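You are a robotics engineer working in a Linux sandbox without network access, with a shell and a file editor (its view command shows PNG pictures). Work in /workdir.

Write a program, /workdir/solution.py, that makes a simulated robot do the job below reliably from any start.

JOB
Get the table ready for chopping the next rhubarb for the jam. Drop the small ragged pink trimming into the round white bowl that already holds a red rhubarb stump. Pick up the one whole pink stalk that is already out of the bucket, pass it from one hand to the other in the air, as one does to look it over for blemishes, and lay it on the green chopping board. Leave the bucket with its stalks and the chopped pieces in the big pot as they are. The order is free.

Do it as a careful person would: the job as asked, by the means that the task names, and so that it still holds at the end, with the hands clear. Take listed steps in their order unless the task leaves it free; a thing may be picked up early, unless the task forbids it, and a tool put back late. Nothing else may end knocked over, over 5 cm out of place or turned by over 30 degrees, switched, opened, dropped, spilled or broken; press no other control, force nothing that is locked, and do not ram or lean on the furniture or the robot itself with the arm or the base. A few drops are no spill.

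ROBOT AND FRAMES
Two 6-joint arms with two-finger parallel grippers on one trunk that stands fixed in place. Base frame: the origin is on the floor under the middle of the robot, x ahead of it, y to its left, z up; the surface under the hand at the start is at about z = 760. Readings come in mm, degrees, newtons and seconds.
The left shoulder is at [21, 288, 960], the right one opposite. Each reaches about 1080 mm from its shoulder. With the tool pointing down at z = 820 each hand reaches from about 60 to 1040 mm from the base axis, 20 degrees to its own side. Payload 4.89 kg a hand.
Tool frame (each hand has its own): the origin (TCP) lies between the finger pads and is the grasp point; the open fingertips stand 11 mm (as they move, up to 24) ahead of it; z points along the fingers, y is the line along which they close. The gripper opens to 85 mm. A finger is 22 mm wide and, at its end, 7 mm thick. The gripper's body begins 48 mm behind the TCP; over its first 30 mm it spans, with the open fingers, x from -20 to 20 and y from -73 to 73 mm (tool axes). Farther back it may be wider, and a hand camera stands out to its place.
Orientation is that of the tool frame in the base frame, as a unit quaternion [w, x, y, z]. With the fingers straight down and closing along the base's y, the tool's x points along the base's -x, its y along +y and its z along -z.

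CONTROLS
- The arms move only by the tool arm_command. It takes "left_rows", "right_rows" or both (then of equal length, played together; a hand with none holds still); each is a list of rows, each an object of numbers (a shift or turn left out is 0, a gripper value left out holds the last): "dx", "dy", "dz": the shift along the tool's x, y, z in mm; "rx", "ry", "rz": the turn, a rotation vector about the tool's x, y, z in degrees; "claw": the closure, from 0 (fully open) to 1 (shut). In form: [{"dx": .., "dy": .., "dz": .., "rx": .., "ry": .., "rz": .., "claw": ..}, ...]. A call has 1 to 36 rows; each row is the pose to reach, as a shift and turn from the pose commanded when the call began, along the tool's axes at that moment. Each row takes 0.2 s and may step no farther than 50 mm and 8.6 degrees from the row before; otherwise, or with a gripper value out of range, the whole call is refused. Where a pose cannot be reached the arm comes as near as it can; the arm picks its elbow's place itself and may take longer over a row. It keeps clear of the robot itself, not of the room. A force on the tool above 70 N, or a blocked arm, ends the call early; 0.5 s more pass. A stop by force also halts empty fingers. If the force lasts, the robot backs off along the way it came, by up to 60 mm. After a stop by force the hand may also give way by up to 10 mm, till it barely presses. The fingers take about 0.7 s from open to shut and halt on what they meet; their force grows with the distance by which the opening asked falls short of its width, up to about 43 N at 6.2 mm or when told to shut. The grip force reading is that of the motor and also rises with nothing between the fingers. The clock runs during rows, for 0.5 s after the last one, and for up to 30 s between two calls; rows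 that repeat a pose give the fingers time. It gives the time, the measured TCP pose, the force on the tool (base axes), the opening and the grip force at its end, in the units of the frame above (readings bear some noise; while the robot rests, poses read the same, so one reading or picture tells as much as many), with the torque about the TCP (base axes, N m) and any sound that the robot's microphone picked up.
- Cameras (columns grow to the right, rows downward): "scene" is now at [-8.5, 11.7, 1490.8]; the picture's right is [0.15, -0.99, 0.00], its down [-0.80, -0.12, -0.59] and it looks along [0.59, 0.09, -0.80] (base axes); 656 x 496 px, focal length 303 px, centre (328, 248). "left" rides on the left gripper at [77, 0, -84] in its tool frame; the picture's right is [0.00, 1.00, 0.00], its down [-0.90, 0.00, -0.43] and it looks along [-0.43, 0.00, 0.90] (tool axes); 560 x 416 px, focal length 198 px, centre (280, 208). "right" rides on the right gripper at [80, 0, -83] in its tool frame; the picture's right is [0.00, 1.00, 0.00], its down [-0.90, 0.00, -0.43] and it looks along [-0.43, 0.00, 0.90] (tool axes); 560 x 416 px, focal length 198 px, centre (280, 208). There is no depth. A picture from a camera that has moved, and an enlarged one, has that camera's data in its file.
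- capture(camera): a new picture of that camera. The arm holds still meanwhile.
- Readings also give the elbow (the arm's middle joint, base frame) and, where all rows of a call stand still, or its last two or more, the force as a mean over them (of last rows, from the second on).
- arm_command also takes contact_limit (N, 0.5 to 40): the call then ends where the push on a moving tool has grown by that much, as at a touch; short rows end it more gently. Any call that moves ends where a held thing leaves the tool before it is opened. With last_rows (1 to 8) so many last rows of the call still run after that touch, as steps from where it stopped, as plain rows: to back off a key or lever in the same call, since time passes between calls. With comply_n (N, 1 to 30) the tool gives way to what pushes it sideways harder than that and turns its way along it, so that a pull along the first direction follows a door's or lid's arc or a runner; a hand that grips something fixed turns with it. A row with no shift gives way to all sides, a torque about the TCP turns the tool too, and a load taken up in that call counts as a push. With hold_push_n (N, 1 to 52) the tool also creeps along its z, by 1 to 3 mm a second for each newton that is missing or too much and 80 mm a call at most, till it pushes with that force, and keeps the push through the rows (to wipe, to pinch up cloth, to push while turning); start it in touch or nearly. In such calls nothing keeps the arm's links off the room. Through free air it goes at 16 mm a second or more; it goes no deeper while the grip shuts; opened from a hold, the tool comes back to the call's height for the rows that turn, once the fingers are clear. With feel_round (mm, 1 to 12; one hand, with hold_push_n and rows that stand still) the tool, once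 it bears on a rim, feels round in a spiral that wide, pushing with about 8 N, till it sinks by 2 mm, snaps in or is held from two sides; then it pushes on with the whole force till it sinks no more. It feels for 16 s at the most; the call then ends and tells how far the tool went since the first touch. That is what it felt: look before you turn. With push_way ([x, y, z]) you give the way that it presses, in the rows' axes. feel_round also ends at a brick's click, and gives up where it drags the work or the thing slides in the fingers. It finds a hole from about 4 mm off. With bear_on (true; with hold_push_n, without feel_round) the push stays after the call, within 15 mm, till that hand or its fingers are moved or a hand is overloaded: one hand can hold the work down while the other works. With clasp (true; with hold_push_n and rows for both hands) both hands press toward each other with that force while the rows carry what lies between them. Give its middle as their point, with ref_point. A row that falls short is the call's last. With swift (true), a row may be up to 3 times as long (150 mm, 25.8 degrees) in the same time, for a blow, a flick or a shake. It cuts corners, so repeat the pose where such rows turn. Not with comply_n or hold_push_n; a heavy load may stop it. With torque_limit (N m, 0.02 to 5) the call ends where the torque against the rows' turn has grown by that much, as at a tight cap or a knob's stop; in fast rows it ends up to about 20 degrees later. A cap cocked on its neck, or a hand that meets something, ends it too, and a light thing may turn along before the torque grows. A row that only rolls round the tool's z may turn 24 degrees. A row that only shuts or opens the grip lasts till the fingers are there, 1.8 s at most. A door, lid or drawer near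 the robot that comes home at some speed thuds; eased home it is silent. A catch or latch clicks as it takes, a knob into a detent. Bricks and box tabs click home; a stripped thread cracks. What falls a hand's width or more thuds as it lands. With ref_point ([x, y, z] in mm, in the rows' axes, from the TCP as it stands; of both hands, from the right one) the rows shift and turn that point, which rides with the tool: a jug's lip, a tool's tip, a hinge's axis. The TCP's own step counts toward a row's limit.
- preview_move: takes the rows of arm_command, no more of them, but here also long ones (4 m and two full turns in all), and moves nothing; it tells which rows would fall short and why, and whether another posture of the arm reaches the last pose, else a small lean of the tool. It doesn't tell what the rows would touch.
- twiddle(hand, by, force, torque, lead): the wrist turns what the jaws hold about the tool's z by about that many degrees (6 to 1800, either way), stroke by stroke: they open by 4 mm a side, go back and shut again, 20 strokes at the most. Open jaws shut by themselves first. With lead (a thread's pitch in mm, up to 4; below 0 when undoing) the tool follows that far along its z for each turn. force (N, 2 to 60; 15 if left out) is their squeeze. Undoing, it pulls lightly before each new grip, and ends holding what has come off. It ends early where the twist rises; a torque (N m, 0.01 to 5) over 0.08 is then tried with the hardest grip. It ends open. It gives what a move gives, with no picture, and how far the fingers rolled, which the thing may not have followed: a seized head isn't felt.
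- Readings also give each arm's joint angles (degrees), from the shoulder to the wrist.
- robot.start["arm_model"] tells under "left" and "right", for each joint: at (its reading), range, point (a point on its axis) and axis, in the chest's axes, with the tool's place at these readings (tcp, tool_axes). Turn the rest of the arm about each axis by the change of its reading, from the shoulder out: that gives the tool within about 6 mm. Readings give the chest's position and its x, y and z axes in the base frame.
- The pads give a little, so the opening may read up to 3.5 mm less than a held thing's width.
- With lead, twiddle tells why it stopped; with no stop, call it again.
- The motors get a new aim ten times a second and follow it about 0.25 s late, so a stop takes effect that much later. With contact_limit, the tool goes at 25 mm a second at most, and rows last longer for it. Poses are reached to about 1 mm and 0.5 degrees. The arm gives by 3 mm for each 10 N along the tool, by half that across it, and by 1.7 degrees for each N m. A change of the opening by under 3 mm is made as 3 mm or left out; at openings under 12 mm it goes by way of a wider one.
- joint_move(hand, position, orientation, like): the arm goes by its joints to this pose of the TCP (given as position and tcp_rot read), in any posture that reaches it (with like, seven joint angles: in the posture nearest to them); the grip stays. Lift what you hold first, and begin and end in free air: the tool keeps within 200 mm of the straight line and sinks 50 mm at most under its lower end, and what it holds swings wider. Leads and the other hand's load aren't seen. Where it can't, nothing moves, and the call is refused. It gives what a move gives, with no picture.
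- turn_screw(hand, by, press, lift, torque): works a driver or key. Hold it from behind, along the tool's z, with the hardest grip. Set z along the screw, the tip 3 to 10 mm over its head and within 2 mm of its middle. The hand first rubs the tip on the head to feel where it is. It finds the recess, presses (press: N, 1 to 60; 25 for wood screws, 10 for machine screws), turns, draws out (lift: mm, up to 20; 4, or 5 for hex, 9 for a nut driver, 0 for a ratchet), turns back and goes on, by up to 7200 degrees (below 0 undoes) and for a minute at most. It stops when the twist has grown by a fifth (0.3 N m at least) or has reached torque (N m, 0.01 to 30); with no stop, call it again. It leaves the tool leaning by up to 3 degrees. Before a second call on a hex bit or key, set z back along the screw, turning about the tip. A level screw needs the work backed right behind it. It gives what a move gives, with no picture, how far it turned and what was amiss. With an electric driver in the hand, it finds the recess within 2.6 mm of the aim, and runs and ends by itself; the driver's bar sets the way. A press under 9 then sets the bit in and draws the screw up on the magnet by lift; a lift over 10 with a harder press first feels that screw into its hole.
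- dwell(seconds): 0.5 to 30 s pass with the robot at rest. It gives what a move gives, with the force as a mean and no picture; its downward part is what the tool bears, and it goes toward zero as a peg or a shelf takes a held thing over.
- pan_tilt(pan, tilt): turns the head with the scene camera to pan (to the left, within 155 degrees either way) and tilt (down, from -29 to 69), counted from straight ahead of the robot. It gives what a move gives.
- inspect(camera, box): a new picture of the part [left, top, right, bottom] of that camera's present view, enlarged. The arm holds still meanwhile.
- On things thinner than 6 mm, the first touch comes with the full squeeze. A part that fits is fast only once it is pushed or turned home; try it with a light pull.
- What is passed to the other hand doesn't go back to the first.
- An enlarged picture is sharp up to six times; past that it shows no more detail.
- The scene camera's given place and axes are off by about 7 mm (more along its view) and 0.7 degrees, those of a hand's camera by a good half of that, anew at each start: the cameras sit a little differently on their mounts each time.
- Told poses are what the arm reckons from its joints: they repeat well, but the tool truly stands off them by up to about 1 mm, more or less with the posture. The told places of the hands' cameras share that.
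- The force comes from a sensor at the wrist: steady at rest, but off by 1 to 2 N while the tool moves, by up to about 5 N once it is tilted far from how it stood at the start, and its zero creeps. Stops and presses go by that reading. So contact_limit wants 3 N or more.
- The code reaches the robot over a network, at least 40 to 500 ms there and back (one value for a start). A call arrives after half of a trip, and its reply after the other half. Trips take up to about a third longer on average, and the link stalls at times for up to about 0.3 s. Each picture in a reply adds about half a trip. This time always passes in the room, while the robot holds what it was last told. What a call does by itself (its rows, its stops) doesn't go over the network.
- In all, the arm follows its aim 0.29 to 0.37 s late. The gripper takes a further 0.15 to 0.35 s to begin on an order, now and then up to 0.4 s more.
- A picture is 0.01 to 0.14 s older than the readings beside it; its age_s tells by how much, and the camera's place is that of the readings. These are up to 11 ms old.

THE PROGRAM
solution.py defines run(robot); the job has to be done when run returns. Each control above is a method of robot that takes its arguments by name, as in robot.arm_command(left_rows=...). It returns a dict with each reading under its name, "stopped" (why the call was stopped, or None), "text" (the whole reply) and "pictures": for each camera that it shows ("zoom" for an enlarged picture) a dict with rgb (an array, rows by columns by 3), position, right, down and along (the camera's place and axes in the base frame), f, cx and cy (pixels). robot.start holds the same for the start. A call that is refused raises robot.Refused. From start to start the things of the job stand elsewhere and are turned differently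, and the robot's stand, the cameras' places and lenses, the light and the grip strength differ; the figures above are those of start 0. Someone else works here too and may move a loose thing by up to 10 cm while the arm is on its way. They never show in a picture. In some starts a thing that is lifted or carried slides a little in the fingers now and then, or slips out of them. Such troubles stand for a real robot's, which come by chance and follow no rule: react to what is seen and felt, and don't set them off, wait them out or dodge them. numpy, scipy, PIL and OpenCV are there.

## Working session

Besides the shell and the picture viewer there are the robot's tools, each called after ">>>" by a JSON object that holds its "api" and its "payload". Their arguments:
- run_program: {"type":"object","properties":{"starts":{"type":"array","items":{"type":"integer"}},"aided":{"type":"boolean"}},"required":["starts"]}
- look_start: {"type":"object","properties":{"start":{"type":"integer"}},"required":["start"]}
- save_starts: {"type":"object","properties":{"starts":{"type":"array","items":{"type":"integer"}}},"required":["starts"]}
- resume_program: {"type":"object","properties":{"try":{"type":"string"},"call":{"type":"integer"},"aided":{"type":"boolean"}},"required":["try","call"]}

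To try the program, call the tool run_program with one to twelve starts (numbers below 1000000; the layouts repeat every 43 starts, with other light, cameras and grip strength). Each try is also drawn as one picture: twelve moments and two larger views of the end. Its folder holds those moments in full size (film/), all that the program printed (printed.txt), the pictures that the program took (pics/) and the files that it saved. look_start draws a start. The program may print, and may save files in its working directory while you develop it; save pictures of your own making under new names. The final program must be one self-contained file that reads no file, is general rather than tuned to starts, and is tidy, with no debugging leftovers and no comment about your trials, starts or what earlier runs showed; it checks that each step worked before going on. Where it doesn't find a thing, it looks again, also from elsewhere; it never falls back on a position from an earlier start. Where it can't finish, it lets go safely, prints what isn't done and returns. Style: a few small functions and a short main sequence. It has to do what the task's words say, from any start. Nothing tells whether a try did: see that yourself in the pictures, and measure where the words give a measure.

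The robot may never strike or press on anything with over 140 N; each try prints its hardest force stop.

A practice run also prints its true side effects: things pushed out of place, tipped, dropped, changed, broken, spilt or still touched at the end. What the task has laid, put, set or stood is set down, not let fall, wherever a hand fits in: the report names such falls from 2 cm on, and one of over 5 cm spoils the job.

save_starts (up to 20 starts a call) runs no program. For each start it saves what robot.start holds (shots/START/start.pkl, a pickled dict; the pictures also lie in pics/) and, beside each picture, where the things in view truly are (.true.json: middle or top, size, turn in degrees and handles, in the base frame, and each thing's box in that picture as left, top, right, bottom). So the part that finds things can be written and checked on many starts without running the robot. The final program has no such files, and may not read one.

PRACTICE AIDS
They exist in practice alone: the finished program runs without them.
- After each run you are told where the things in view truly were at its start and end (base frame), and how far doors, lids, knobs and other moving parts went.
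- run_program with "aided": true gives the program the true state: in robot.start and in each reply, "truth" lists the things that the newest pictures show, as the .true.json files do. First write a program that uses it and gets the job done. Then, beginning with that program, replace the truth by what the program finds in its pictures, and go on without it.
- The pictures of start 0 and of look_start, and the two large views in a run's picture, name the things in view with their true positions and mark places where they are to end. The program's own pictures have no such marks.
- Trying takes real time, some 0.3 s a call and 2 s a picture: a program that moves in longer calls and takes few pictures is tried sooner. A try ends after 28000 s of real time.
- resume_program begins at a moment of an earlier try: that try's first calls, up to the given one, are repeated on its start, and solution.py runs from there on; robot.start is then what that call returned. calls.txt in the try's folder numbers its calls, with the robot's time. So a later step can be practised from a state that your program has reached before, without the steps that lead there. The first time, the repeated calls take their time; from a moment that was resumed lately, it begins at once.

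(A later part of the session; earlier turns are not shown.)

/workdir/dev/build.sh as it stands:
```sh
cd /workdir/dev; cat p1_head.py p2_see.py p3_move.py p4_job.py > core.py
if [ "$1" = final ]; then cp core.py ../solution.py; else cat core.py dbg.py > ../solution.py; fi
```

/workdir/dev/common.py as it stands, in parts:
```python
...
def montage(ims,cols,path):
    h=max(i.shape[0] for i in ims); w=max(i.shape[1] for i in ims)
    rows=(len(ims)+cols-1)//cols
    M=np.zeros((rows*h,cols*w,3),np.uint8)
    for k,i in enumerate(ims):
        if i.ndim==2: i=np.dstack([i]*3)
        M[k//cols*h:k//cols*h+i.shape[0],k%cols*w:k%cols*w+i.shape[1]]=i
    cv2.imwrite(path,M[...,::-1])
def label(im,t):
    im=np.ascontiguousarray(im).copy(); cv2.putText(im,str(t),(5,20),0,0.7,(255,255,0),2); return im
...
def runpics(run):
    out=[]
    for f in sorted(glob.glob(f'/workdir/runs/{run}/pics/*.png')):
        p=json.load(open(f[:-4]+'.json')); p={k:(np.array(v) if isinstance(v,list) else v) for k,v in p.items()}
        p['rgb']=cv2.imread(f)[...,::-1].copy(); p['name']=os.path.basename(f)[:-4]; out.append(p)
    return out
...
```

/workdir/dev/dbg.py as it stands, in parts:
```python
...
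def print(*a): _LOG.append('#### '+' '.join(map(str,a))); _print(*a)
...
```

```bash
cd /workdir; cat dev/p3_move.py dev/p4_job.py dev/dbg.py
```

```text
# ---------------------------------------------------------------- moving

def attitude(yaw, lean=0.0, toward=None):
    """Fingers down, the camera behind as the hand faces yaw, the wrist leaning ahead or toward a bearing."""
    return np.r_[yaw, lean * heading(yaw if toward is None else toward)[:2]]


def rotation(pose):
    """The tool's orientation for an attitude."""
    yaw, lean_x, lean_y = pose
    return Rotation.from_rotvec([-lean_y, lean_x, 0], degrees=True) * Rotation.from_euler("ZY", [yaw, 180], degrees=True)


def tip_depth(gap, lean=0.0):
    """How far the fingertips stand below the TCP."""
    ahead = np.sqrt(57.5 ** 2 - (gap / 2 - 5.5) ** 2) - 33
    return ahead * np.cos(np.radians(lean)) + 11 * abs(np.sin(np.radians(lean)))


class Hand:
    def __init__(self, robot, side):
        self.robot, self.side = robot, side
        self.sign = 1 if side == "left" else -1
        self.base = np.add(robot.start["chest position"], robot.start["arm_model"][side]["point"][0])
        self.attitude = np.zeros(3)
        self.holding = None
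        self.read(robot.start)

    def read(self, reply):
        self.position = np.array(reply[self.side + "_position"], float)
        self.rotation = Rotation.from_quat(np.roll(reply[self.side + "_tcp_rot"], -1))
        self.gap = reply[self.side + "_finger_gap"]
        wrist = -self.rotation.apply(UP)
        lean = np.degrees(np.arccos(min(wrist[2], 1.0))) * level(wrist)[:2]
        yaw = (rotation(np.r_[0, lean]).inv() * self.rotation).as_rotvec(degrees=True)[2]
        self.attitude = np.r_[self.attitude[0] - (self.attitude[0] + yaw + 180) % 360 + 180, lean]

    def command(self, rows, **options):
        """Send rows and tell whether they were stopped; a load that is lost is trouble."""
        reply = self.robot.arm_command(**{self.side + "_rows": rows}, **options)
        self.read(reply)
        if self.holding and self.gap < EMPTY_GAP:
            lost, self.holding = self.holding, None
            raise Trouble(f"the {lost} slipped out of the {self.side} hand")
        return bool(reply["stopped"])

    def rows(self, position, pose, shares):
        inverse, rows = self.rotation.inv(), []
        for share in shares:
            shift = inverse.apply(share * (position - self.position))
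            turn = inverse * rotation(self.attitude + share * (pose - self.attitude))
            values = np.r_[shift, turn.as_rotvec(degrees=True)].tolist()
            rows.append(dict(zip(("dx", "dy", "dz", "rx", "ry", "rz"), values)))
        return rows

    def move(self, position, pose=None, gap=None):
        """A straight move through free air that starts and ends softly."""
        pose = self.attitude if pose is None else pose
        turn = abs(pose[0] - self.attitude[0]) + np.linalg.norm(pose[1:] - self.attitude[1:])
        count = 2 + int(max(np.linalg.norm(position - self.position) / (18 if self.holding else 30), turn / 5))
        if count > 35:
            self.move((self.position + position) / 2, (self.attitude + pose) / 2, gap)
            return self.move(position, pose)
        t = np.minimum(np.arange(1, count + 2) / count, 1)
        rows = self.rows(position, pose, t * t * (3 - 2 * t))
        if gap is not None:
            rows[0]["claw"] = 1 - gap / FULL_GAP
        if self.command(rows) or np.linalg.norm(position - self.position) > 25:
            raise Trouble(f"the {self.side} hand could not finish a move")

    def feel(self, position, force=4.0):
        """Creep toward a position; tells whether something was touched first."""
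        count = min(36, 1 + int(np.linalg.norm(position - self.position) / 4))
        return self.command(self.rows(position, self.attitude, np.arange(1, count + 1) / count), contact_limit=force)

    def grip(self, name, widest):
        self.command([{"claw": 1.0}])
        if not EMPTY_GAP < self.gap < widest:
            self.release(self.gap + 45)
            raise Trouble(f"the {self.side} hand did not get hold of the {name}")
        self.holding = name

    def release(self, gap):
        self.holding = None
        self.command([{"claw": max(0.0, 1 - gap / FULL_GAP)}])

    def look(self):
        return self.robot.capture(camera=self.side)["pictures"][self.side]

    def wrist(self, position, turn):
        """The arm's bearing, the wrist's two housings, and how far the arm is stretched."""
        fingers = turn.apply(UP)
        outer = position - WRIST_BACK * fingers
        offset = np.degrees(np.arcsin(min(1.0, WRIST_ASIDE / apart(outer, self.base))))
        azimuth = bearing(outer - self.base) + self.sign * offset
        link = np.cross(fingers, heading(azimuth + 90))
        inner = outer - WRIST_LINK * link / np.linalg.norm(link)
        stretch = np.hypot((inner - self.base) @ heading(azimuth), inner[2] - self.base[2])
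        return azimuth, outer, inner, stretch


def hand_shape(gap):
    """Balls (x, y, z, radius in the tool frame) that cover the fingers, body and camera."""
    finger = [(gap / 2 + 2, 12, 9), (gap / 2 + 10, -10, 13), (gap / 2 + 20, -30, 13), (44 + gap / 6, -55, 14),
              (44 + gap / 6, -78, 14)]
    body = [(0, 0, z, 42) for z in (-105, -150, -195, -240)] + [(85, 0, -95, 24), (55, 0, -115, 15)]
    return np.array([(0, s * y, z, r) for y, z, r in finger for s in (-1, 1)] + body, float)


def strain(hand, position, pose, gap, rise, posts, bucket):
    """How awkward a pose is: near things, near the bucket's stalks, or near the arm's limits.

    posts are upright cylinders (middle of the top, radius); the hand must also be able to rise from the pose.
    """
    turn, shape = rotation(pose), hand_shape(gap)
    balls = position + turn.apply(shape[:, :3])
    cost = 0.0
    for top, radius in posts:
        room = np.hypot(np.maximum(apart(balls, top) - radius, 0), np.maximum(balls[:, 2] - top[2], 0)) - shape[:, 3]
        cost += 0.1 * max(0.0, 18 - room.min()) ** 2
    azimuth, outer, inner, stretch = hand.wrist(position + rise * UP, turn)
    cost += sum(0.002 * max(0.0, STALKS_REACH - apart(p, bucket)) ** 2 for p in (outer, inner, balls[-2]))
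    cost += 0.1 * max(0.0, stretch - EASY_STRETCH) ** 2
    return cost + 0.5 * max(0.0, abs(pose[0] - azimuth) - EASY_ROLL) ** 2


# ---------------------------------------------------------------- the job

class Kitchen:
    """Both hands, the head camera, and what has been seen to stand in the way."""

    def __init__(self, robot):
        self.robot = robot
        self.left, self.right = Hand(robot, "left"), Hand(robot, "right")
        self.head_error = np.zeros(3)
        self.bucket = self.pot = None

    def head_picture(self, box=None):
        if box is None:
            picture = self.robot.capture(camera="scene")["pictures"]["scene"]
        else:
            picture = self.robot.inspect(camera="scene", box=box)["pictures"]["zoom"]
        return dict(picture, position=picture["position"] + self.head_error)

    def glance(self, finder):
        """Look over the whole table with the head."""
        return finder(self.head_picture(), [600, 0], (950, 1600))

    def search(self, finder, name):
        """Look with the head, then closer with the head, then from above with an empty left hand."""
        found = self.glance(finder)
        for box in ([180, 110, 476, 334], [40, 150, 336, 374], [320, 110, 616, 334]):
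            if found is None:
                found = finder(self.head_picture(box), [600, 0], (950, 1600))
        if found is None and not self.left.holding and not self.right.holding:
            for y in (420, 240, 60):
                if found is None:
                    self.left.move(np.array([500, y, TABLE + 300]), attitude(-90, -10), gap=0)
                    found = finder(self.left.look(), [550, y - 100], (900, 900))
            self.park(self.left)
        if found is None:
            raise Trouble(f"the {name} is not to be seen")
        return found

    def correct_head(self, from_head, from_hand):
        """A hand camera close by is truer than the head's; returns by how much."""
        shift = at_height(from_hand - from_head, 0)
        if np.linalg.norm(self.head_error + shift) > 32:
            return np.zeros(3)
        self.head_error = self.head_error + shift
        return shift

    def posts(self, bowl=None):
        posts = [] if bowl is None else [(bowl, BOWL_RADIUS)]
        return posts + ([] if self.pot is None else [(self.pot, POT_RADIUS + POT_HANDLE)])

    def park(self, hand):
        """Go up and out of the head's view, keeping away from the bucket."""
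        inward = level(hand.base - hand.position) if hand is self.left else np.zeros(3)
        if hand.position[2] < TABLE + 130:
            hand.move(at_height(hand.position, TABLE + 140))
        if hand.position[2] < TRAVEL:
            hand.move(at_height(hand.position + 80 * inward, TRAVEL + 10))
        if hand is self.left:
            hand.move(np.array([400, 480, TABLE + 440]), attitude(-45), gap=FULL_GAP)
        elif hand.position[1] > -200 or hand.position[2] < HIGH - 20:
            hand.move(np.array([min(hand.position[0], 600), min(hand.position[1], 100), HIGH]), gap=FULL_GAP)
            hand.move(np.array([250, -250, HIGH]), attitude(30))

    def clear_the_view(self):
        """Draw the right hand away from among the bucket's stalks and park both hands."""
        self.park(self.left)
        self.robot.pan_tilt(pan=0, tilt=55)
        start = self.right.position
        seen = [self.glance(find_bucket), find_bucket(self.right.look(), start - [0, 200, 0], (700, 600))]
        seen = sorted((b for b in seen if b is not None), key=lambda b: apart(b, start))
        away = level(start - seen[0]) if seen else heading(90)
        self.right.feel(start + 50 * level(away * [2, 1, 0]), force=5)
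        self.right.move(self.right.position + 130 * level(away * [0.5, 1, 0]) + 70 * UP)
        self.park(self.right)
        self.bucket = self.search(find_bucket, "bucket")


def plan_trimming_grip(kitchen, trimming, bowl):
    """The TCP's place on the table and the attitude that take the trimming across its width."""
    options = []
    for half_turns, skew, lean in product(range(-2, 3), (0, -12, 12, -24, 24), range(-30, 45, 5)):
        pose = attitude(bearing(trimming.axis) + 180 * half_turns + skew, lean)
        position = at_height(trimming.centre + 14 * heading(pose[0]) * np.sin(np.radians(lean)),
                             TABLE + tip_depth(TRIMMING_GAP, lean))
        cost = strain(kitchen.left, position, pose, TRIMMING_GAP, 100, kitchen.posts(bowl), kitchen.bucket)
        cost += 0.02 * skew ** 2 + 0.006 * (lean - 5) ** 2 + 0.01 * abs(pose[0] - kitchen.left.attitude[0])
        options.append((cost, position, pose))
    return min(options, key=lambda o: o[0])[1:]


def pick_trimming(kitchen):
    hand = kitchen.left
    bowl, kitchen.pot = kitchen.search(find_bowl, "bowl"), kitchen.glance(find_pot)
    trimming = kitchen.search(find_trimming, "trimming")
    position, pose = plan_trimming_grip(kitchen, trimming, bowl)
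    hand.move(at_height(position + 150 * level(hand.base - position), TRAVEL), pose, gap=TRIMMING_GAP)
    for height in (85, 35):
        hand.move(position + height * UP, pose)
        seen = find_trimming(hand.look(), trimming.centre, (240, 240))
        if seen is None or apart(seen.centre, trimming.centre) > 35 or abs(seen.axis @ trimming.axis) < 0.9:
            raise Trouble("the trimming is no longer where it was seen")
        if height > 50:
            bowl = bowl + kitchen.correct_head(trimming.centre, seen.centre)
        trimming = seen
        position, pose = plan_trimming_grip(kitchen, trimming, bowl)
        if abs(pose[0] - hand.attitude[0]) > 60:
            hand.move(at_height(hand.position, TABLE + 130))
            hand.move(at_height(position, TABLE + 130), pose)
    hand.move(position + 20 * UP, pose)
    hand.feel(position - 5 * UP)
    if hand.position[2] > position[2] + 14:
        raise Trouble("something is in the way of the fingers at the trimming")
    hand.move(hand.position + (tip_depth(0) - tip_depth(TRIMMING_GAP) - 0.5) * UP)
    hand.grip("trimming", 50)
    hand.move(at_height(hand.position, TABLE + 135))
    return bowl


def plan_drop(kitchen, bowl):
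    """An attitude in which the left hand reaches into the bowl."""
    hand, options = kitchen.left, []
    for turn, lean, side in product(range(-135, 136, 45), range(0, 45, 5), (0, -25, -50)):
        pose = attitude(hand.attitude[0] + turn, lean, bearing(hand.base - bowl) + side)
        cost = strain(hand, bowl, pose, 45, 70, kitchen.posts(), kitchen.bucket)
        options.append((cost + 0.03 * abs(turn) + 0.006 * lean ** 2, pose))
    return min(options, key=lambda o: o[0])[1]


def drop_trimming(kitchen, bowl):
    hand = kitchen.left
    for _ in range(TRIES):
        pose = plan_drop(kitchen, bowl)
        reach = rotation(pose).apply(14 * UP)
        hand.move(at_height(bowl - reach, TABLE + 135), pose)
        seen = find_bowl(hand.look(), bowl, (450, 450))
        if seen is None:
            hand.move(at_height(hand.position + 80 * level(hand.base - bowl), TRAVEL))
            hand.move(np.array([420, 200, TRAVEL]))
            seen = kitchen.search(find_bowl, "bowl")
            hand.move(at_height(seen + 120 * level(hand.base - seen), TRAVEL))
        elif apart(seen, bowl) < 25:
            hand.move(at_height(seen - reach, TABLE + 105))
            hand.feel(at_height(seen - reach, TABLE + BOWL_HEIGHT - 2))
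            if hand.position[2] < TABLE + BOWL_HEIGHT + 20:
                hand.release(max(45, hand.gap + 15))
                hand.move(at_height(hand.position, TABLE + 135))
                return seen
            hand.move(at_height(hand.position, TABLE + 135))
        bowl = seen
    raise Trouble("the hand does not get into the bowl")


def trimming_step(kitchen):
    hand = kitchen.left
    if kitchen.glance(find_trimming) is None and trimming_in_bowl(kitchen.head_picture(), kitchen.search(find_bowl, "bowl")):
        return
    bowl = drop_trimming(kitchen, pick_trimming(kitchen))
    seen_inside = trimming_in_bowl(hand.look(), bowl)
    kitchen.park(hand)
    if kitchen.glance(find_trimming) is not None or not (seen_inside or trimming_in_bowl(kitchen.head_picture(), bowl)):
        raise Trouble("the trimming is not in the bowl")


def plan_stalk_grip(kitchen, hand, stalk):
    """Take the stalk a little off its middle, toward the hand's own side, with the camera outward."""
    outward = stalk.axis * (hand.sign if stalk.axis[1] > 0 else -hand.sign)
    options = []
    for lean in range(GRIP_LEAN[hand.side], -35, -5):
        pose = attitude(bearing(-outward), lean)
        position = at_height(stalk.centre + (GRIP_OFFSET[hand.side] - 14 * np.sin(np.radians(lean))) * outward,
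                             TABLE + tip_depth(STALK_GAP, lean))
        options.append((strain(hand, position, pose, STALK_GAP, 130, kitchen.posts(), kitchen.bucket) - lean,
                        position, pose))
    return min(options, key=lambda o: o[0])[1:]


def pick_stalk(kitchen, hand):
    stalk = kitchen.search(find_stalk, "stalk")
    position, pose = plan_stalk_grip(kitchen, hand, stalk)
    if hand is kitchen.right:
        hand.move(np.array([330, 100, HIGH]), pose)
    for look in range(TRIES):
        if look == 0:
            hand.move(at_height(position + 40 * level(hand.base - position), TRAVEL), pose)
        upright = attitude(pose[0])
        hand.move(at_height(position, TABLE + 160), upright if hand is kitchen.left else pose)
        seen = find_stalk(hand.look(), stalk.centre, (640, 640))
        if seen is None:
            raise Trouble("the stalk is no longer where it was seen")
        if look == 0:
            kitchen.correct_head(stalk.centre, seen.centre)
        settled = apart(seen.centre, stalk.centre) < 12 and abs(seen.axis @ stalk.axis) > 0.995
        stalk = seen
        position, pose = plan_stalk_grip(kitchen, hand, stalk)
        if settled:
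            break
    hand.move(position + 35 * UP, pose, gap=STALK_GAP)
    hand.feel(position - 5 * UP)
    if hand.position[2] > position[2] + 13:
        raise Trouble("something is in the way of the fingers at the stalk")
    hand.move(hand.position + 5.5 * UP)
    hand.grip("stalk", 32)
    hand.move(at_height(hand.position, CARRY))


def turned(pose, yaw):
    """The attitude turned about the upright to this yaw."""
    return attitude(yaw, np.linalg.norm(pose[1:]), bearing(pose[1:]) + yaw - pose[0])


def hand_over(kitchen):
    """The left hand looks the stalk over and takes it; returns its middle in the left tool's frame."""
    left, right = kitchen.left, kitchen.right
    board = kitchen.board
    right.move(np.array([board.centre[0] + 10, np.clip(right.position[1], board.centre[1] + 260, 220), CARRY]),
               turned(right.attitude, 90))
    outward = level(-right.rotation.apply([1, 0, 0]))
    left.move(right.position + [120, 165, 125], attitude(-90), gap=STALK_GAP)
    stalk = find_held_stalk(left.look(), right.position, outward)
    if stalk is None:
        raise Trouble("the stalk in the right hand is not to be seen")
    offset = max(GRIP_OFFSET["left"], (right.position - stalk.centre) @ stalk.axis + 95)
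    if offset > 95:
        raise Trouble("the right hand holds the stalk too far along")
    pitch = np.degrees(np.arcsin(stalk.axis[2]))
    pose = attitude(bearing(-outward), np.clip(GRIP_LEAN["left"] + pitch, -35, -10))
    fingers = rotation(pose).apply(UP)
    position = stalk.centre + offset * stalk.axis - 12 * fingers
    left.move(position - 90 * fingers, pose)
    left.move(position - 35 * fingers)
    if left.feel(position):
        raise Trouble("the left hand bumped the stalk")
    left.grip("stalk", 32)
    right.release(STALK_GAP)
    kitchen.passed = True
    right.move(right.position - 70 * right.rotation.apply(UP))
    kitchen.park(right)
    left.move(left.position, attitude(pose[0], pose[1:] @ heading(pose[0])[:2] - pitch))
    return offset


def plan_laying(kitchen, board):
    """Direction from the board's middle to the hand: along the diagonal that keeps farthest from the bucket."""
    slant = np.degrees(np.arctan2(BOARD_WIDTH - 20, BOARD_LENGTH - 12))
    options = [heading(bearing(board.axis) + a) for a in (slant, -slant, 180 + slant, 180 - slant)]
    return max(options, key=lambda d: apart(board.centre + 60 * d, kitchen.bucket)
               + 2 * min(apart(board.centre + s * d * STALK_LENGTH / 2, kitchen.bucket) for s in (-1, 1)))


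def lay_stalk(kitchen, offset):
    hand = kitchen.left
    board, lean = kitchen.search(find_board, "board"), np.linalg.norm(hand.attitude[1:])
    for _ in range(TRIES):
        outward = plan_laying(kitchen, board)
        position = board.centre + (offset + 12 * np.sin(np.radians(lean))) * outward + tip_depth(20, lean) * UP
        yaw = (bearing(-outward) + 225) % 360 - 225
        hand.move(at_height(position, CARRY - 25), turned(hand.attitude, yaw))
        seen = kitchen.glance(find_board)
        if seen is None or apart(seen.centre, board.centre) < 15 and abs(seen.axis @ board.axis) > 0.99:
            break
        board = seen
    hand.move(position + 30 * UP)
    hand.feel(position - 8 * UP, force=6)
    if hand.position[2] > position[2] + 18:
        hand.move(at_height(hand.position, CARRY))
        raise Trouble("something is in the way over the board")
    hand.release(50)
    hand.move(hand.position + 60 * UP)


def stalk_on_board(kitchen):
    stalk, board = kitchen.search(find_stalk, "stalk"), kitchen.search(find_board, "board")
    ends = stalk.centre - board.centre + np.outer([-1, 1], stalk.axis) * STALK_LENGTH / 2
    across = np.cross(UP, board.axis)
    return abs(ends @ board.axis).max() < BOARD_LENGTH / 2 + 35 and abs(ends @ across).max() < BOARD_WIDTH / 2 + 35


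def stalk_step(kitchen):
    kitchen.board = kitchen.search(find_board, "board")
    if kitchen.passed:
        pick_stalk(kitchen, kitchen.left)
        offset = GRIP_OFFSET["left"]
    else:
        pick_stalk(kitchen, kitchen.right)
        offset = hand_over(kitchen)
    lay_stalk(kitchen, offset)
    kitchen.park(kitchen.left)
    if not stalk_on_board(kitchen):
        raise Trouble("the stalk does not lie well on the board")


def let_go(kitchen):
    """Set down whatever is held and park both hands."""
    for hand in sorted((kitchen.left, kitchen.right), key=lambda h: bool(h.holding)):
        if hand.holding:
            hand.feel(at_height(hand.position, TABLE + 15), force=6)
            hand.release(STALK_GAP)
        kitchen.park(hand)


def persist(kitchen, step):
    """Run a step until it has worked; tells whether it did."""
    for _ in range(TRIES):
        try:
            step(kitchen)
            return True
        except (Trouble, kitchen.robot.Refused) as trouble:
            print(f"trying again: {trouble}")
        try:
            let_go(kitchen)
        except (Trouble, kitchen.robot.Refused) as trouble:
            print(f"while letting go: {trouble}")
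    return False


def run(robot):
    kitchen = Kitchen(robot)
    kitchen.passed = False
    if not persist(kitchen, Kitchen.clear_the_view):
        print("not done: the trimming and the stalk, as the hands found no safe way")
        return
    for step, name in ((trimming_step, "the trimming into the bowl"), (stalk_step, "the stalk onto the board")):
        print(f"{'done' if persist(kitchen, step) else 'not done'}: {name}")


# ======== practice only
import json as _json
_LOG=[]; _run=run; _T={}
def note(*a): _LOG.append('      '+' '.join(str(x) for x in a))
def _f(v): return '['+' '.join('%.0f'%x for x in np.ravel(v))+']'
class _Spy:
    def __init__(s,r): s._r=r; s.start=r.start; s.Refused=r.Refused; s.n=0; s.path=[]
    def __getattr__(s,name):
        def call(**kw):
            r=getattr(s._r,name)(**kw); s.n+=1
            if name=='arm_command':
                h='left' if 'left_rows' in kw else 'right'
                s.path.append((s.n,h,kw[h+'_rows'],{k:r[k] for k in r if k.startswith(h)},r['stopped']))
                extra=[l for l in r['text'].split('\n') if ':' not in l or l.split(':')[0].split('_')[0].split(' ')[0] not in ('clock','left','right','chest','head')]
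                _LOG.append(f"{s.n} t{r['clock']} {h} {_f(r[h+'_position'])} q{_f(r[h+'_joint angles'])} gap {r[h+'_finger_gap']} F{_f(r[h+'_ft_force'])} {'feel ' if 'contact_limit' in kw else ''}{' | '.join(extra)[:170]}")
            elif name in('capture','inspect'):
                T=r.get('truth') or []; T=T['things'] if isinstance(T,dict) else T; o=''
                for t in T:
                    if t['name'] in('rhubarb trimming','scrap bowl','chopping board') or (t['name']=='rhubarb stalk' and t.get('size',[0])[0]==341):
                        v=(tuple(t['centre']),t['yaw'],t['tilt'])
                        if _T.get(t['name'])!=v: _T[t['name']]=v; o+=f" <{t['name'].split()[1]} {_f(v[0])} y{v[1]:.0f} t{v[2]}>"
                _LOG.append(f"{s.n} {name} {kw.get('camera')}{o}")
            return r
        return call
def _wrap(name):
    f=globals()[name]
    def g(*a,**k):
        r=f(*a,**k)
        if isinstance(r,Thing): o=_f(r.centre)+' ax %.0f pitch %.1f'%(bearing(r.axis),np.degrees(np.arcsin(r.axis[2])))
        elif isinstance(r,tuple): o=' '.join(_f(x) for x in r)
        elif isinstance(r,np.ndarray): o=_f(r)
        else: o=str(r)
        _LOG.append(f'      {name} -> {o}'); return r
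    globals()[name]=g
for _n in [n for n in list(globals()) if n.startswith(('find_','plan_')) and n!='find_rim']+['stalk_on_board']: _wrap(_n)
_print=print
def print(*a): _LOG.append('#### '+' '.join(map(str,a))); _print(*a)
def run(robot):
    spy=_Spy(robot)
    try: _run(spy)
    finally:
        open('log.txt','w').write('\n'.join(_LOG)+'\n')
        _json.dump({'start':{k:v for k,v in robot.start.items() if k.startswith(('left','right'))},'path':spy.path},open('path.json','w'))
```

```bash
cd /workdir; cat dev/common.py dev/ev1.py
```

```text
import pickle, json, glob, os, numpy as np, cv2
def load(s): return pickle.load(open(f'/workdir/shots/{s}/start.pkl','rb'))
def truth(s):
    out={}
    for c in ('scene','left','right'):
        for t in json.load(open(f'/workdir/shots/{s}/pics/000_{c}.true.json'))['things']:
            out[(t['name'],tuple(t['centre']))]=t
    return list(out.values())
def starts(): return sorted(int(os.path.basename(p)) for p in glob.glob('/workdir/shots/*') if os.path.exists(p+'/start.pkl'))
def montage(ims,cols,path):
    h=max(i.shape[0] for i in ims); w=max(i.shape[1] for i in ims)
    rows=(len(ims)+cols-1)//cols
    M=np.zeros((rows*h,cols*w,3),np.uint8)
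    for k,i in enumerate(ims):
        if i.ndim==2: i=np.dstack([i]*3)
        M[k//cols*h:k//cols*h+i.shape[0],k%cols*w:k%cols*w+i.shape[1]]=i
    cv2.imwrite(path,M[...,::-1])
def label(im,t):
    im=np.ascontiguousarray(im).copy(); cv2.putText(im,str(t),(5,20),0,0.7,(255,255,0),2); return im
def ray(p,u,v):
    d=np.array(p['along'])+np.array(p['right'])*(u-p['cx'])/p['f']+np.array(p['down'])*(v-p['cy'])/p['f']
    return np.array(p['position']),d/np.linalg.norm(d)
def tri(rays):
    A=sum(np.eye(3)-np.outer(d,d) for o,d in rays); b=sum((np.eye(3)-np.outer(d,d))@o for o,d in rays)
    x=np.linalg.solve(A,b); return x,[round(float(np.linalg.norm(np.cross(x-o,d))),1) for o,d in rays]
def offset(s):
    return np.array([t for t in truth(s) if t['name']=='scrap bowl'][0]['centre'])-[710,-130,794]
def runpics(run):
    out=[]
    for f in sorted(glob.glob(f'/workdir/runs/{run}/pics/*.png')):
        p=json.load(open(f[:-4]+'.json')); p={k:(np.array(v) if isinstance(v,list) else v) for k,v in p.items()}
        p['rgb']=cv2.imread(f)[...,::-1].copy(); p['name']=os.path.basename(f)[:-4]; out.append(p)
    return out
def show(ps,cols,path='/workdir/v/a.png',w=420):
    montage([label(cv2.resize(p['rgb'],(w,int(w*.75)),interpolation=cv2.INTER_AREA),p['name']) for p in ps],cols,path)
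def project(p,X):
    d=np.asarray(X,float)-p['position']; z=d@p['along']
    return np.stack([p['cx']+p['f']*(d@p['right'])/z,p['cy']+p['f']*(d@p['down'])/z],-1)
def top(p,c,half,z,res):
    xs=np.arange(-half[0],half[0],res); ys=np.arange(-half[1],half[1],res)
    X=np.stack(np.broadcast_arrays(c[0]-xs[:,None],c[1]-ys[None],z),-1)
    uv=project(p,X).astype(np.float32)-0.5
    return cv2.remap(p['rgb'],uv[...,0],uv[...,1],cv2.INTER_LINEAR)
from common import *
import time
exec(open('p1_head.py').read()+open('p2_see.py').read())
np.set_printoptions(precision=0,suppress=True,linewidth=200)
def ang(a,b): return (a-b+90)%180-90
for s in starts():
    st=load(s); o=offset(s); p=st['pictures']['scene']; T=truth(s)
    g=lambda n:[t for t in T if t['name']==n and t['centre'][2]<800][0]
    A=(p,[600,0],(900,1500)); t0=time.time()
    out=f'{s:2d}'
    e=lambda c,t:'  None  ' if c is None else '%4.0f%4.0f'%tuple((c-t)[:2])
    out+=' bowl'+e(find_bowl(*A),o+[710,-130,0])+' pot'+e(find_pot(*A),o+[663,174,0])+' buck'+e(find_bucket(*A),o+[470,-540,0])
    out+=' buckR'+e(find_bucket(st['pictures']['right'],np.array(st['right_position'])+[0,-200,0],(700,500)),o+[470,-540,0])
    for n,f,dy,sh in (('chopping board',find_board,0,17*1j),('rhubarb stalk',find_stalk,0,0),('rhubarb trimming',find_trimming,90,10)):
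        t=g(n); r=f(*A); c=np.array(t['centre'])+np.real(sh)*heading(t['yaw'])+np.imag(sh)*heading(t['yaw']+90)
        out+=' '+n.split()[1][:5]+('   None     ' if r is None else e(r.centre,c)+'%4.0f'%ang(bearing(r.axis),t['yaw']+dy))
    print(out,'%.1fs'%(time.time()-t0))
```

```bash
cd /workdir/dev; python ev1.py; bash build.sh
```

```text
 0 bowl  -6  -6 pot  -6 -12 buck -35  36 buckR 320-224 board  -1   1  -0 stalk  -1   2  -1 trimm -12  -3   5 0.5s
 1 bowl  18  -8 pot  18  -7 buck -37  -4 buckR -27  56 board  12  -6   0 stalk   9   4  -1 trimm  10  -9   0 0.3s
 2 bowl   0  -8 pot  -7 -16 buck -24  27 buckR -28  52 board   3  -7   0 stalk  -5  -9  -1 trimm -12  -7   6 0.4s
 3 bowl  12  -6 pot   1 -12 buck -14  30 buckR -31  38 board  14  -6   1 stalk   4  -6   1 trimm   4 -11   6 0.5s
 4 bowl -18   2 pot -23  -6 buck -31  40 buckR  61  59 board   None      stalk -10  -6  -0 trimm -11   5   0 0.5s
 6 bowl -26   6 pot -15  -8 buck  None   buckR -32  71 board  -5   6  -0 stalk  -4  -6  -1 trimm -16   5   8 0.3s
 7 bowl  12 -22 pot   1 -18 buck -28 -22 buckR  None   board  13 -19   0 stalk   6 -19   0 trimm   6 -24   5 0.5s
 8 bowl -10   2 pot -10   1 buck 243 -10 buckR -28  52 board  -3   2   0 stalk -10   2  -1 trimm -13  -0   0 0.4s
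 9 bowl -22  20 pot -22   8 buck -34  63 buckR -30  48 board  -1  16   1 stalk -10   8   0 trimm -16  14   7 0.5s
10 bowl  10   6 pot  12   2 buck -15  42 buckR 357-196 board  17   3   1 stalk  12   1   0 trimm  10   1   0 0.5s
11 bowl  12 -10 pot   4  -5 buck -45 -19 buckR -32  59 board  11  -9   0 stalk   3  -5   0 trimm   6 -13   0 0.4s
12 bowl  12  -6 pot   4 -12 buck -22  39 buckR -30  41 board   9  -2  -0 stalk   2  -3  -0 trimm   3  -5   5 0.4s
13 bowl -12   2 pot -11  -3 buck -21  64 buckR  26  65 board  -4   4  -0 stalk  -8  -0  -1 trimm -14  -0   5 0.4s
14 bowl -16   8 pot -18   2 buck -30  64 buckR  40  42 board  -6   8   0 stalk -11   2  -0 trimm -15  13   4 0.5s
15 bowl   4 -22 pot   1 -20 buck -32   9 buckR -26  51 board   6 -19   0 stalk  -1 -17  -0 trimm   1 -24   0 0.3s
16 bowl  -6  12 pot -10   6 buck -24  43 buckR -18  42 board   1   8   1 stalk  -9   8   1 trimm  -5   8   4 0.5s
17 bowl  20   6 pot   7  -1 buck  -9  37 buckR -30  60 board  18   1   1 stalk   5   7   0 trimm  14   8   3 0.5s
18 bowl -18 -10 pot -19 -15 buck -37  26 buckR -28  67 board  -7  -8  -0 stalk -12 -14  -1 trimm -20  -5   3 0.4s
19 bowl   2   6 pot   6   9 buck -21  46 buckR  44  34 board   5   8   0 stalk   3  11  -1 trimm  -3  13   0 0.6s
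20 bowl  16  -4 pot   4  -5 buck -36   7 buckR -23  45 board  12  -4   1 stalk   6  -2   0 trimm   8  -7   0 0.4s
21 bowl   8   2 pot  -1  -4 buck -27  -9 buckR  47  37 board   5   0   0 stalk  -5   6   0 trimm  -2  -0   4 0.5s
22 bowl   2  -6 pot  -8  -2 buck -15  41 buckR -31  64 board   5  -8   1 stalk  -6  -7   0 trimm  -1 -10   0 0.4s
23 bowl -10   2 pot -14  -6 buck -10  75 buckR -28  33 board  -6   2   0 stalk -13   1  -0 trimm -11   5  -1 0.5s
24 bowl -10  -6 pot -16 -12 buck -25  30 buckR -24  42 board   0  -8   1 stalk  -9 -12  -0 trimm  -8  -8   6 0.5s
25 bowl  -2  12 pot -12   7 buck -22  46 buckR  22  60 board   None      stalk  -8   2   1 trimm   0   7   0 0.4s
26 bowl  10  -2 pot   3  -7 buck -18  32 buckR  39  46 board  11  -3   1 stalk   3  -2   0 trimm   6   3  -1 0.5s
27 bowl  24  -4 pot  None   buck -14  21 buckR -49  28 board  13  -4   1 stalk   2   4   0 trimm  12   3   4 0.4s
28 bowl  -8  -4 pot -15  -5 buck -39  25 buckR -22  44 board  -1  -7   1 stalk -10 -12   1 trimm  -9  -9   0 0.4s
29 bowl   8  -6 pot   6   0 buck -21  30 buckR -32  41 board   7  -5   0 stalk   3  -3  -0 trimm   4  -9  -3 0.5s
30 bowl  20   8 pot  10   6 buck -15  19 buckR -30  35 board  15   4   1 stalk   3  11   0 trimm   8  12   6 0.4s
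31 bowl  -8 -12 pot -13 -14 buck -33  23 buckR -31  52 board   1 -11   1 stalk  -9 -16  -0 trimm  -5  -8   2 0.4s
48 bowl  10 -24 pot   4 -23 buck -37  -3 buckR -29  44 board   3 -20   0 stalk  -3 -11  -1 trimm   0 -22   6 0.4s
```

>>> {"api": "run_program", "payload": {"starts": [0], "aided": true}}

```text
start 0: the program ran to its end; ended at 161 s after 87 calls; force stops 0; side effects: none; picture: runs/007_start0/film.png
truly, at the start (base frame, mm): rhubarb trimming middle [566.0, -58.0, 765.0], turned -83.0 degrees; scrap bowl middle [710.0, -130.0, 794.0], turned 90.0 degrees; rhubarb stalk middle [354.0, 214.0, 769.0], turned 86.0 degrees; chopping board middle [374.0, -129.0, 764.0], turned 91.0 degrees; rhubarb stalk middle [481.0, -423.0, 1023.0], turned 97.0 degrees; rhubarb stalk middle [496.0, -402.0, 959.0], turned 40.0 degrees; stock pot middle [663.0, 174.0, 840.0], turned 94.0 degrees; rhubarb stalk middle [527.0, -448.0, 959.0], turned -9.0 degrees; rhubarb stalk middle [540.0, -470.0, 988.0], turned 88.0 degrees; rhubarb stalk middle [402.0, -387.0, 962.0], turned 91.0 degrees; rhubarb piece middle [628.0, 171.0, 775.0], turned 90.0 degrees; rhubarb piece middle [631.0, 136.0, 773.0], turned 90.0 degrees; rhubarb piece middle [633.0, 101.0, 773.0], turned 90.0 degrees; rhubarb stalk middle [539.0, -429.0, 907.0], turned 7.0 degrees; rhubarb piece middle [626.0, 206.0, 772.0], turned 90.0 degrees; rhubarb stalk middle [461.0, -389.0, 902.0], turned 95.0 degrees
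truly, at the end (base frame, mm): rhubarb trimming middle [699.0, -121.0, 791.0], turned -52.0 degrees; scrap bowl middle [710.0, -130.0, 794.0], turned 90.0 degrees; rhubarb stalk middle [357.0, -138.0, 777.0], turned 58.0 degrees; chopping board middle [374.0, -129.0, 764.0], turned 91.0 degrees; rhubarb stalk middle [402.0, -387.0, 962.0], turned 91.0 degrees; rhubarb stalk middle [481.0, -423.0, 1023.0], turned 97.0 degrees; rhubarb stalk middle [387.0, -470.0, 1001.0], turned 152.0 degrees; sugar tub middle [560.0, 500.0, 833.0], turned 50.0 degrees; rhubarb stalk middle [377.0, -461.0, 967.0], turned 109.0 degrees; rhubarb stalk middle [438.0, -476.0, 996.0], turned 163.0 degrees; rhubarb stalk middle [379.0, -516.0, 991.0], turned 134.0 degrees; rhubarb stalk middle [373.0, -515.0, 975.0], turned 180.0 degrees
truly, parts that move: shutter button slides from 0 (shut) to 2 (open) mm: -0 at the start, -0 to -0 on the way, -0 at the end
trying again: the trimming slipped out of the left hand
done: the trimming into the bowl
done: the stalk onto the board
```

```bash
cd /workdir; cat runs/007_start0/log.txt
```

```text
1 t3.9 left [400 479 1200] q[-33 -22 0 99 76 90 -78] gap 85.2 F[-0 -0 0] 
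3 capture scene <trimming [566 -58 765] y-83 t3> <bowl [710 -130 794] y90 t0> <stalk [354 214 769] y86 t0> <board [374 -129 764] y91 t0>
      find_bucket -> [439 -503 980]
4 capture right
      find_bucket -> [503 -499 980]
5 t9.3 right [607 -192 1147] q[10 12 0 76 88 90 10] gap 85.2 F[-0 0 0] feel 
6 t11.5 right [627 -63 1217] q[21 25 0 48 73 90 21] gap 85.2 F[0 -0 0] 
7 t13.6 right [600 -64 1321] q[22 32 0 20 52 90 22] gap 85.2 F[0 -0 0] 
8 t17.6 right [250 -251 1320] q[10 -28 0 83 54 90 -20] gap 85.2 F[0 1 0] 
9 capture scene
      find_bucket -> [439 -503 980]
10 capture scene
      find_trimming -> [556 -70 768] ax -172 pitch 0.0
11 capture scene
      find_bowl -> [707 -134 828]
12 capture scene
      find_pot -> [662 172 920]
13 capture scene
      find_trimming -> [556 -70 768] ax -172 pitch 0.0
      plan_trimming_grip -> [557 -70 780] [8 5 1]
14 t24.8 left [450 36 988] q[29 11 0 100 107 87 37] gap 58.4 F[-0 0 -0] 
15 t27.4 left [556 -70 866] q[32 37 0 82 115 87 40] gap 58.4 F[-0 0 -0] 
16 capture left
      find_trimming -> [559 -65 768] ax -172 pitch 0.0
      plan_trimming_grip -> [560 -65 780] [8 5 1]
17 t29.4 left [560 -65 815] q[32 40 0 84 121 87 39] gap 58.4 F[0 0 0] 
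18 capture left
      find_trimming -> [554 -68 768] ax -168 pitch 0.0
      plan_trimming_grip -> [555 -68 780] [12 5 1]
19 t31.3 left [555 -67 801] q[32 41 0 86 123 86 44] gap 58.4 F[-0 -0 0] 
20 t33.4 left [556 -67 783] q[32 42 0 86 125 86 44] gap 58.4 F[0 -0 1] feel stopped in row 7 (left hand): the force on the tool changed by as much as was asked; the commanded pose now lies on the row's line, as far along as the tool got
21 t34.8 left [555 -67 787] q[32 42 0 86 124 86 44] gap 58.4 F[0 0 0] 
22 t37.0 left [556 -66 791] q[32 42 0 85 124 87 44] gap 7.6 F[-2 3 10] 
23 t39.4 left [556 -67 892] q[32 34 0 81 112 87 44] gap 0.8 F[-0 0 0] 
#### trying again: the trimming slipped out of the left hand
24 t41.6 left [499 -11 1000] q[30 19 0 88 104 87 42] gap 0.8 F[0 -0 -0] 
25 t46.5 left [398 480 1200] q[-33 -23 0 100 77 90 -77] gap 85.2 F[-0 0 0] heard: thud
26 capture scene <trimming [542 -124 765] y-51 t3>
      find_trimming -> [538 -131 768] ax -140 pitch 0.0
27 capture scene
      find_bowl -> [709 -130 828]
28 capture scene
      find_pot -> [665 178 920]
29 capture scene
      find_trimming -> [539 -130 768] ax -140 pitch 0.0
      plan_trimming_grip -> [540 -130 780] [-140 4 3]
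30 t54.0 left [440 -17 990] q[34 13 0 98 110 85 -107] gap 58.0 F[-1 0 0] 
31 t56.6 left [539 -130 865] q[37 39 0 78 116 85 -104] gap 58.0 F[-0 0 -0] 
32 capture left
      find_trimming -> [545 -131 768] ax -136 pitch 0.0
      plan_trimming_grip -> [546 -130 780] [-136 4 3]
33 t58.6 left [546 -130 815] q[36 43 0 79 121 85 -100] gap 58.0 F[0 -0 0] 
34 capture left
      find_trimming -> [546 -130 768] ax -140 pitch 0.0
      plan_trimming_grip -> [547 -130 780] [-140 4 3]
35 t60.3 left [547 -130 801] q[36 44 0 80 123 86 -104] gap 58.0 F[0 0 0] 
36 t62.6 left [547 -130 780] q[36 46 0 80 125 86 -104] gap 58.0 F[0 -0 0] feel stopped in row 7 (left hand): the force on the tool changed by as much as was asked; the commanded pose now lies on the row's line, as far along as the tool got
37 t64.1 left [547 -130 784] q[36 46 0 80 125 86 -104] gap 58.0 F[0 -0 0] 
38 t66.3 left [547 -130 784] q[36 46 0 80 125 86 -104] gap 35.2 F[0 -0 0] 
39 t68.9 left [548 -129 894] q[36 38 0 75 112 85 -104] gap 35.2 F[0 -0 -1] 
      plan_drop -> [-140 -0 0]
40 t72.1 left [716 -131 896] q[31 57 0 41 98 90 -109] gap 35.2 F[-0 -0 0] 
41 capture left <trimming [710 -122 877] y-51 t5>
      find_bowl -> [709 -130 828]
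42 t74.1 left [709 -130 864] q[31 57 0 46 103 90 -109] gap 35.2 F[0 -1 0] 
43 t76.9 left [709 -130 826] q[31 59 0 48 107 90 -109] gap 35.2 F[0 0 1] feel 
44 t78.3 left [709 -130 826] q[31 59 0 48 107 90 -109] gap 50.8 F[0 -0 1] 
45 t80.1 left [709 -130 896] q[31 56 0 43 99 90 -109] gap 50.4 F[-0 -0 -1] 
46 capture left <trimming [699 -121 791] y-52 t31>
      inbowl 410 322
47 t82.6 left [647 -79 1000] q[30 39 0 58 97 90 -110] gap 50.8 F[-0 0 -0] 
48 t88.2 left [400 480 1200] q[-33 -22 0 99 76 90 -78] gap 85.2 F[-0 -0 0] 
49 capture scene
      find_trimming -> None
#### done: the trimming into the bowl
50 capture scene
      find_board -> [367 -124 768] ax 91 pitch 0.0
51 capture scene
      find_stalk -> [364 221 772] ax 85 pitch 0.0
      plan_stalk_grip -> [360 176 779] [85 0 0]
52 t93.2 right [330 100 1320] q[49 18 0 42 60 90 -35] gap 85.2 F[-0 -0 -0] 
53 t96.8 right [341 141 991] q[51 20 0 90 109 90 -34] gap 85.2 F[-0 -0 0] 
54 t98.5 right [360 176 920] q[52 28 0 88 116 90 -33] gap 85.2 F[-0 -0 0] 
55 capture right
      find_stalk -> [352 208 772] ax 85 pitch 0.0
      plan_stalk_grip -> [349 163 779] [85 0 0]
56 t100.3 right [349 164 920] q[52 26 0 90 117 90 -33] gap 85.2 F[0 -0 -0] 
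57 capture right
      find_stalk -> [353 208 772] ax 85 pitch 0.0
      plan_stalk_grip -> [349 163 779] [85 0 0]
58 t102.6 right [349 163 814] q[52 34 0 96 131 90 -34] gap 60.4 F[-0 -0 -0] 
59 t105.6 right [349 163 779] q[52 38 0 97 135 90 -34] gap 60.4 F[-0 0 1] feel stopped in row 10 (right hand): the force on the tool changed by as much as was asked; the commanded pose now lies on the row's line, as far along as the tool got
60 t107.0 right [349 163 784] q[52 37 0 97 134 90 -34] gap 60.4 F[-0 -0 -0] 
61 t108.6 right [349 163 784] q[52 37 0 97 134 90 -34] gap 16.8 F[-1 -0 -0] 
62 t110.8 right [349 163 870] q[52 30 0 94 124 90 -34] gap 16.8 F[-1 0 -2] 
63 t112.4 right [378 163 870] q[50 31 0 91 122 90 -40] gap 16.8 F[-1 0 -1] 
64 t115.6 left [497 328 995] q[-6 -5 0 117 112 90 -95] gap 60.4 F[0 1 -0] 
65 capture left <stalk [379 214 855] y90 t1>
      find_held_stalk -> [378 215 844] ax 90 pitch -1.0
66 t118.2 left [378 299 941] q[-15 -22 0 138 113 74 -106] gap 60.4 F[1 0 -0] 
67 t119.8 left [378 283 888] q[-12 -15 0 144 126 74 -102] gap 60.4 F[-1 -0 0] 
68 t122.4 left [377 273 855] q[-10 -9 0 146 135 74 -101] gap 60.4 F[-1 -0 -0] feel 
69 t124.2 left [378 273 855] q[-10 -9 0 146 134 74 -101] gap 16.4 F[1 -0 0] 
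70 t125.8 right [378 163 870] q[50 31 0 91 122 90 -40] gap 60.4 F[-1 0 -0] 
71 t127.6 right [378 164 940] q[50 27 0 87 113 90 -40] gap 60.4 F[-1 0 -1] 
72 t129.2 right [378 163 1000] q[50 24 0 82 106 90 -40] gap 60.4 F[-1 0 -1] 
73 t132.6 right [377 99 1320] q[46 23 0 35 58 90 -44] gap 85.2 F[-0 0 -1] 
74 t136.4 right [248 -250 1318] q[10 -28 0 83 54 90 -20] gap 85.2 F[-0 1 -0] 
75 t137.8 left [377 273 855] q[-9 -9 0 146 134 75 -99] gap 16.4 F[-0 0 0] 
76 capture scene <stalk [379 214 854] y91 t1>
      find_board -> [356 -138 768] ax 91 pitch 0.0
      plan_laying -> [1 1 0]
77 t143.6 left [386 -89 844] q[38 25 0 108 134 75 -84] gap 16.4 F[-0 0 -1] 
78 capture scene <stalk [355 -139 843] y58 t2>
      find_board -> [356 -138 768] ax 91 pitch 0.0
79 t145.6 left [387 -88 824] q[38 27 0 109 137 75 -84] gap 16.4 F[-0 0 0] 
80 t148.4 left [388 -88 794] q[38 30 0 110 141 75 -84] gap 16.4 F[-1 -0 1] feel stopped in row 10 (left hand): the force on the tool changed by as much as was asked; the commanded pose now lies on the row's line, as far along as the tool got
81 t149.8 left [388 -88 794] q[38 30 0 110 141 75 -84] gap 50.4 F[-0 -0 0] 
82 t151.6 left [387 -88 854] q[38 24 0 108 133 75 -84] gap 50.4 F[0 -0 -0] 
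83 t153.2 left [387 -88 900] q[38 20 0 105 127 75 -84] gap 50.4 F[-0 0 -1] 
84 t155.4 left [344 -21 1000] q[35 3 0 110 113 75 -87] gap 50.4 F[-0 -1 -0] 
85 t160.4 left [399 481 1199] q[-33 -23 0 100 77 90 -78] gap 85.2 F[-0 0 -0] 
86 capture scene <stalk [357 -138 777] y58 t1>
      find_stalk -> [351 -152 772] ax 57 pitch 0.0
87 capture scene
      find_board -> [356 -138 768] ax 90 pitch 0.0
      stalk_on_board -> True
#### done: the stalk onto the board
```

View /workdir/runs/007_start0/film.png

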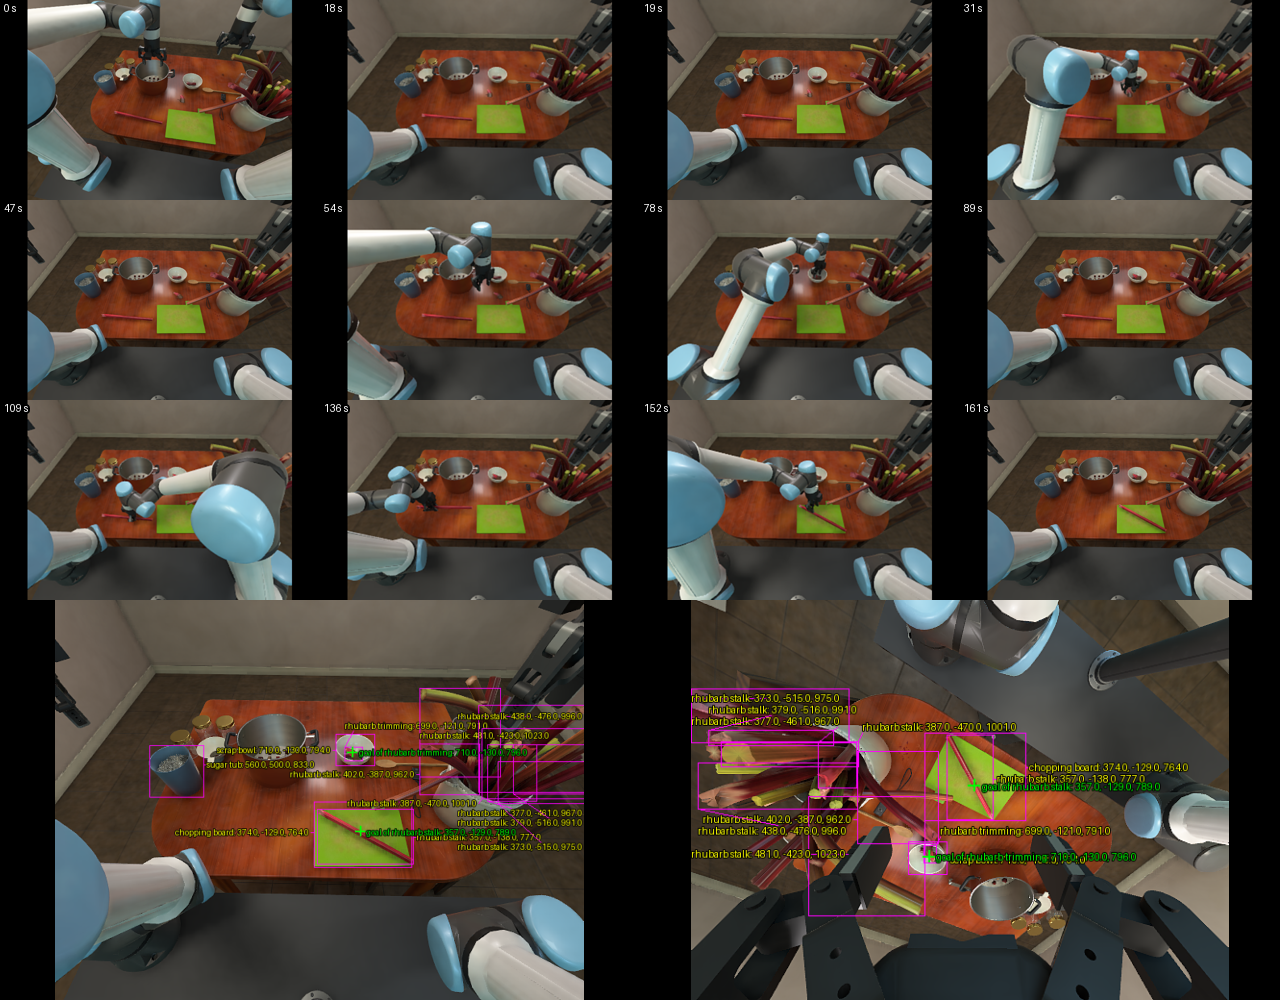

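```bash
cd /workdir/dev; ls ../runs/007_start0/pics | head -50; cat > t.py <<'E'
from common import *
ps=runpics('007_start0')
L=[p for p in ps if 'left' in p['name']]
print([p['name'] for p in L])
ims=[label(p['rgb'],p['name']) for p in L[:6]]
montage(ims,3,'/workdir/v/a.png')
E
python t.py
```

```text
000_left.json
000_left.png
000_right.json
000_right.png
000_scene.json
000_scene.png
004_scene.json
004_scene.png
005_right.json
005_right.png
012_scene.json
012_scene.png
013_scene.json
013_scene.png
014_scene.json
014_scene.png
015_scene.json
015_scene.png
016_scene.json
016_scene.png
020_left.json
020_left.png
022_left.json
022_left.png
033_scene.json
033_scene.png
034_scene.json
034_scene.png
035_scene.json
035_scene.png
036_scene.json
036_scene.png
040_left.json
040_left.png
042_left.json
042_left.png
052_left.json
052_left.png
058_left.json
058_left.png
062_scene.json
062_scene.png
063_scene.json
063_scene.png
064_scene.json
064_scene.png
069_right.json
069_right.png
071_right.json
071_right.png
['000_left', '020_left', '022_left', '040_left', '042_left', '052_left', '058_left', '082_left']
```

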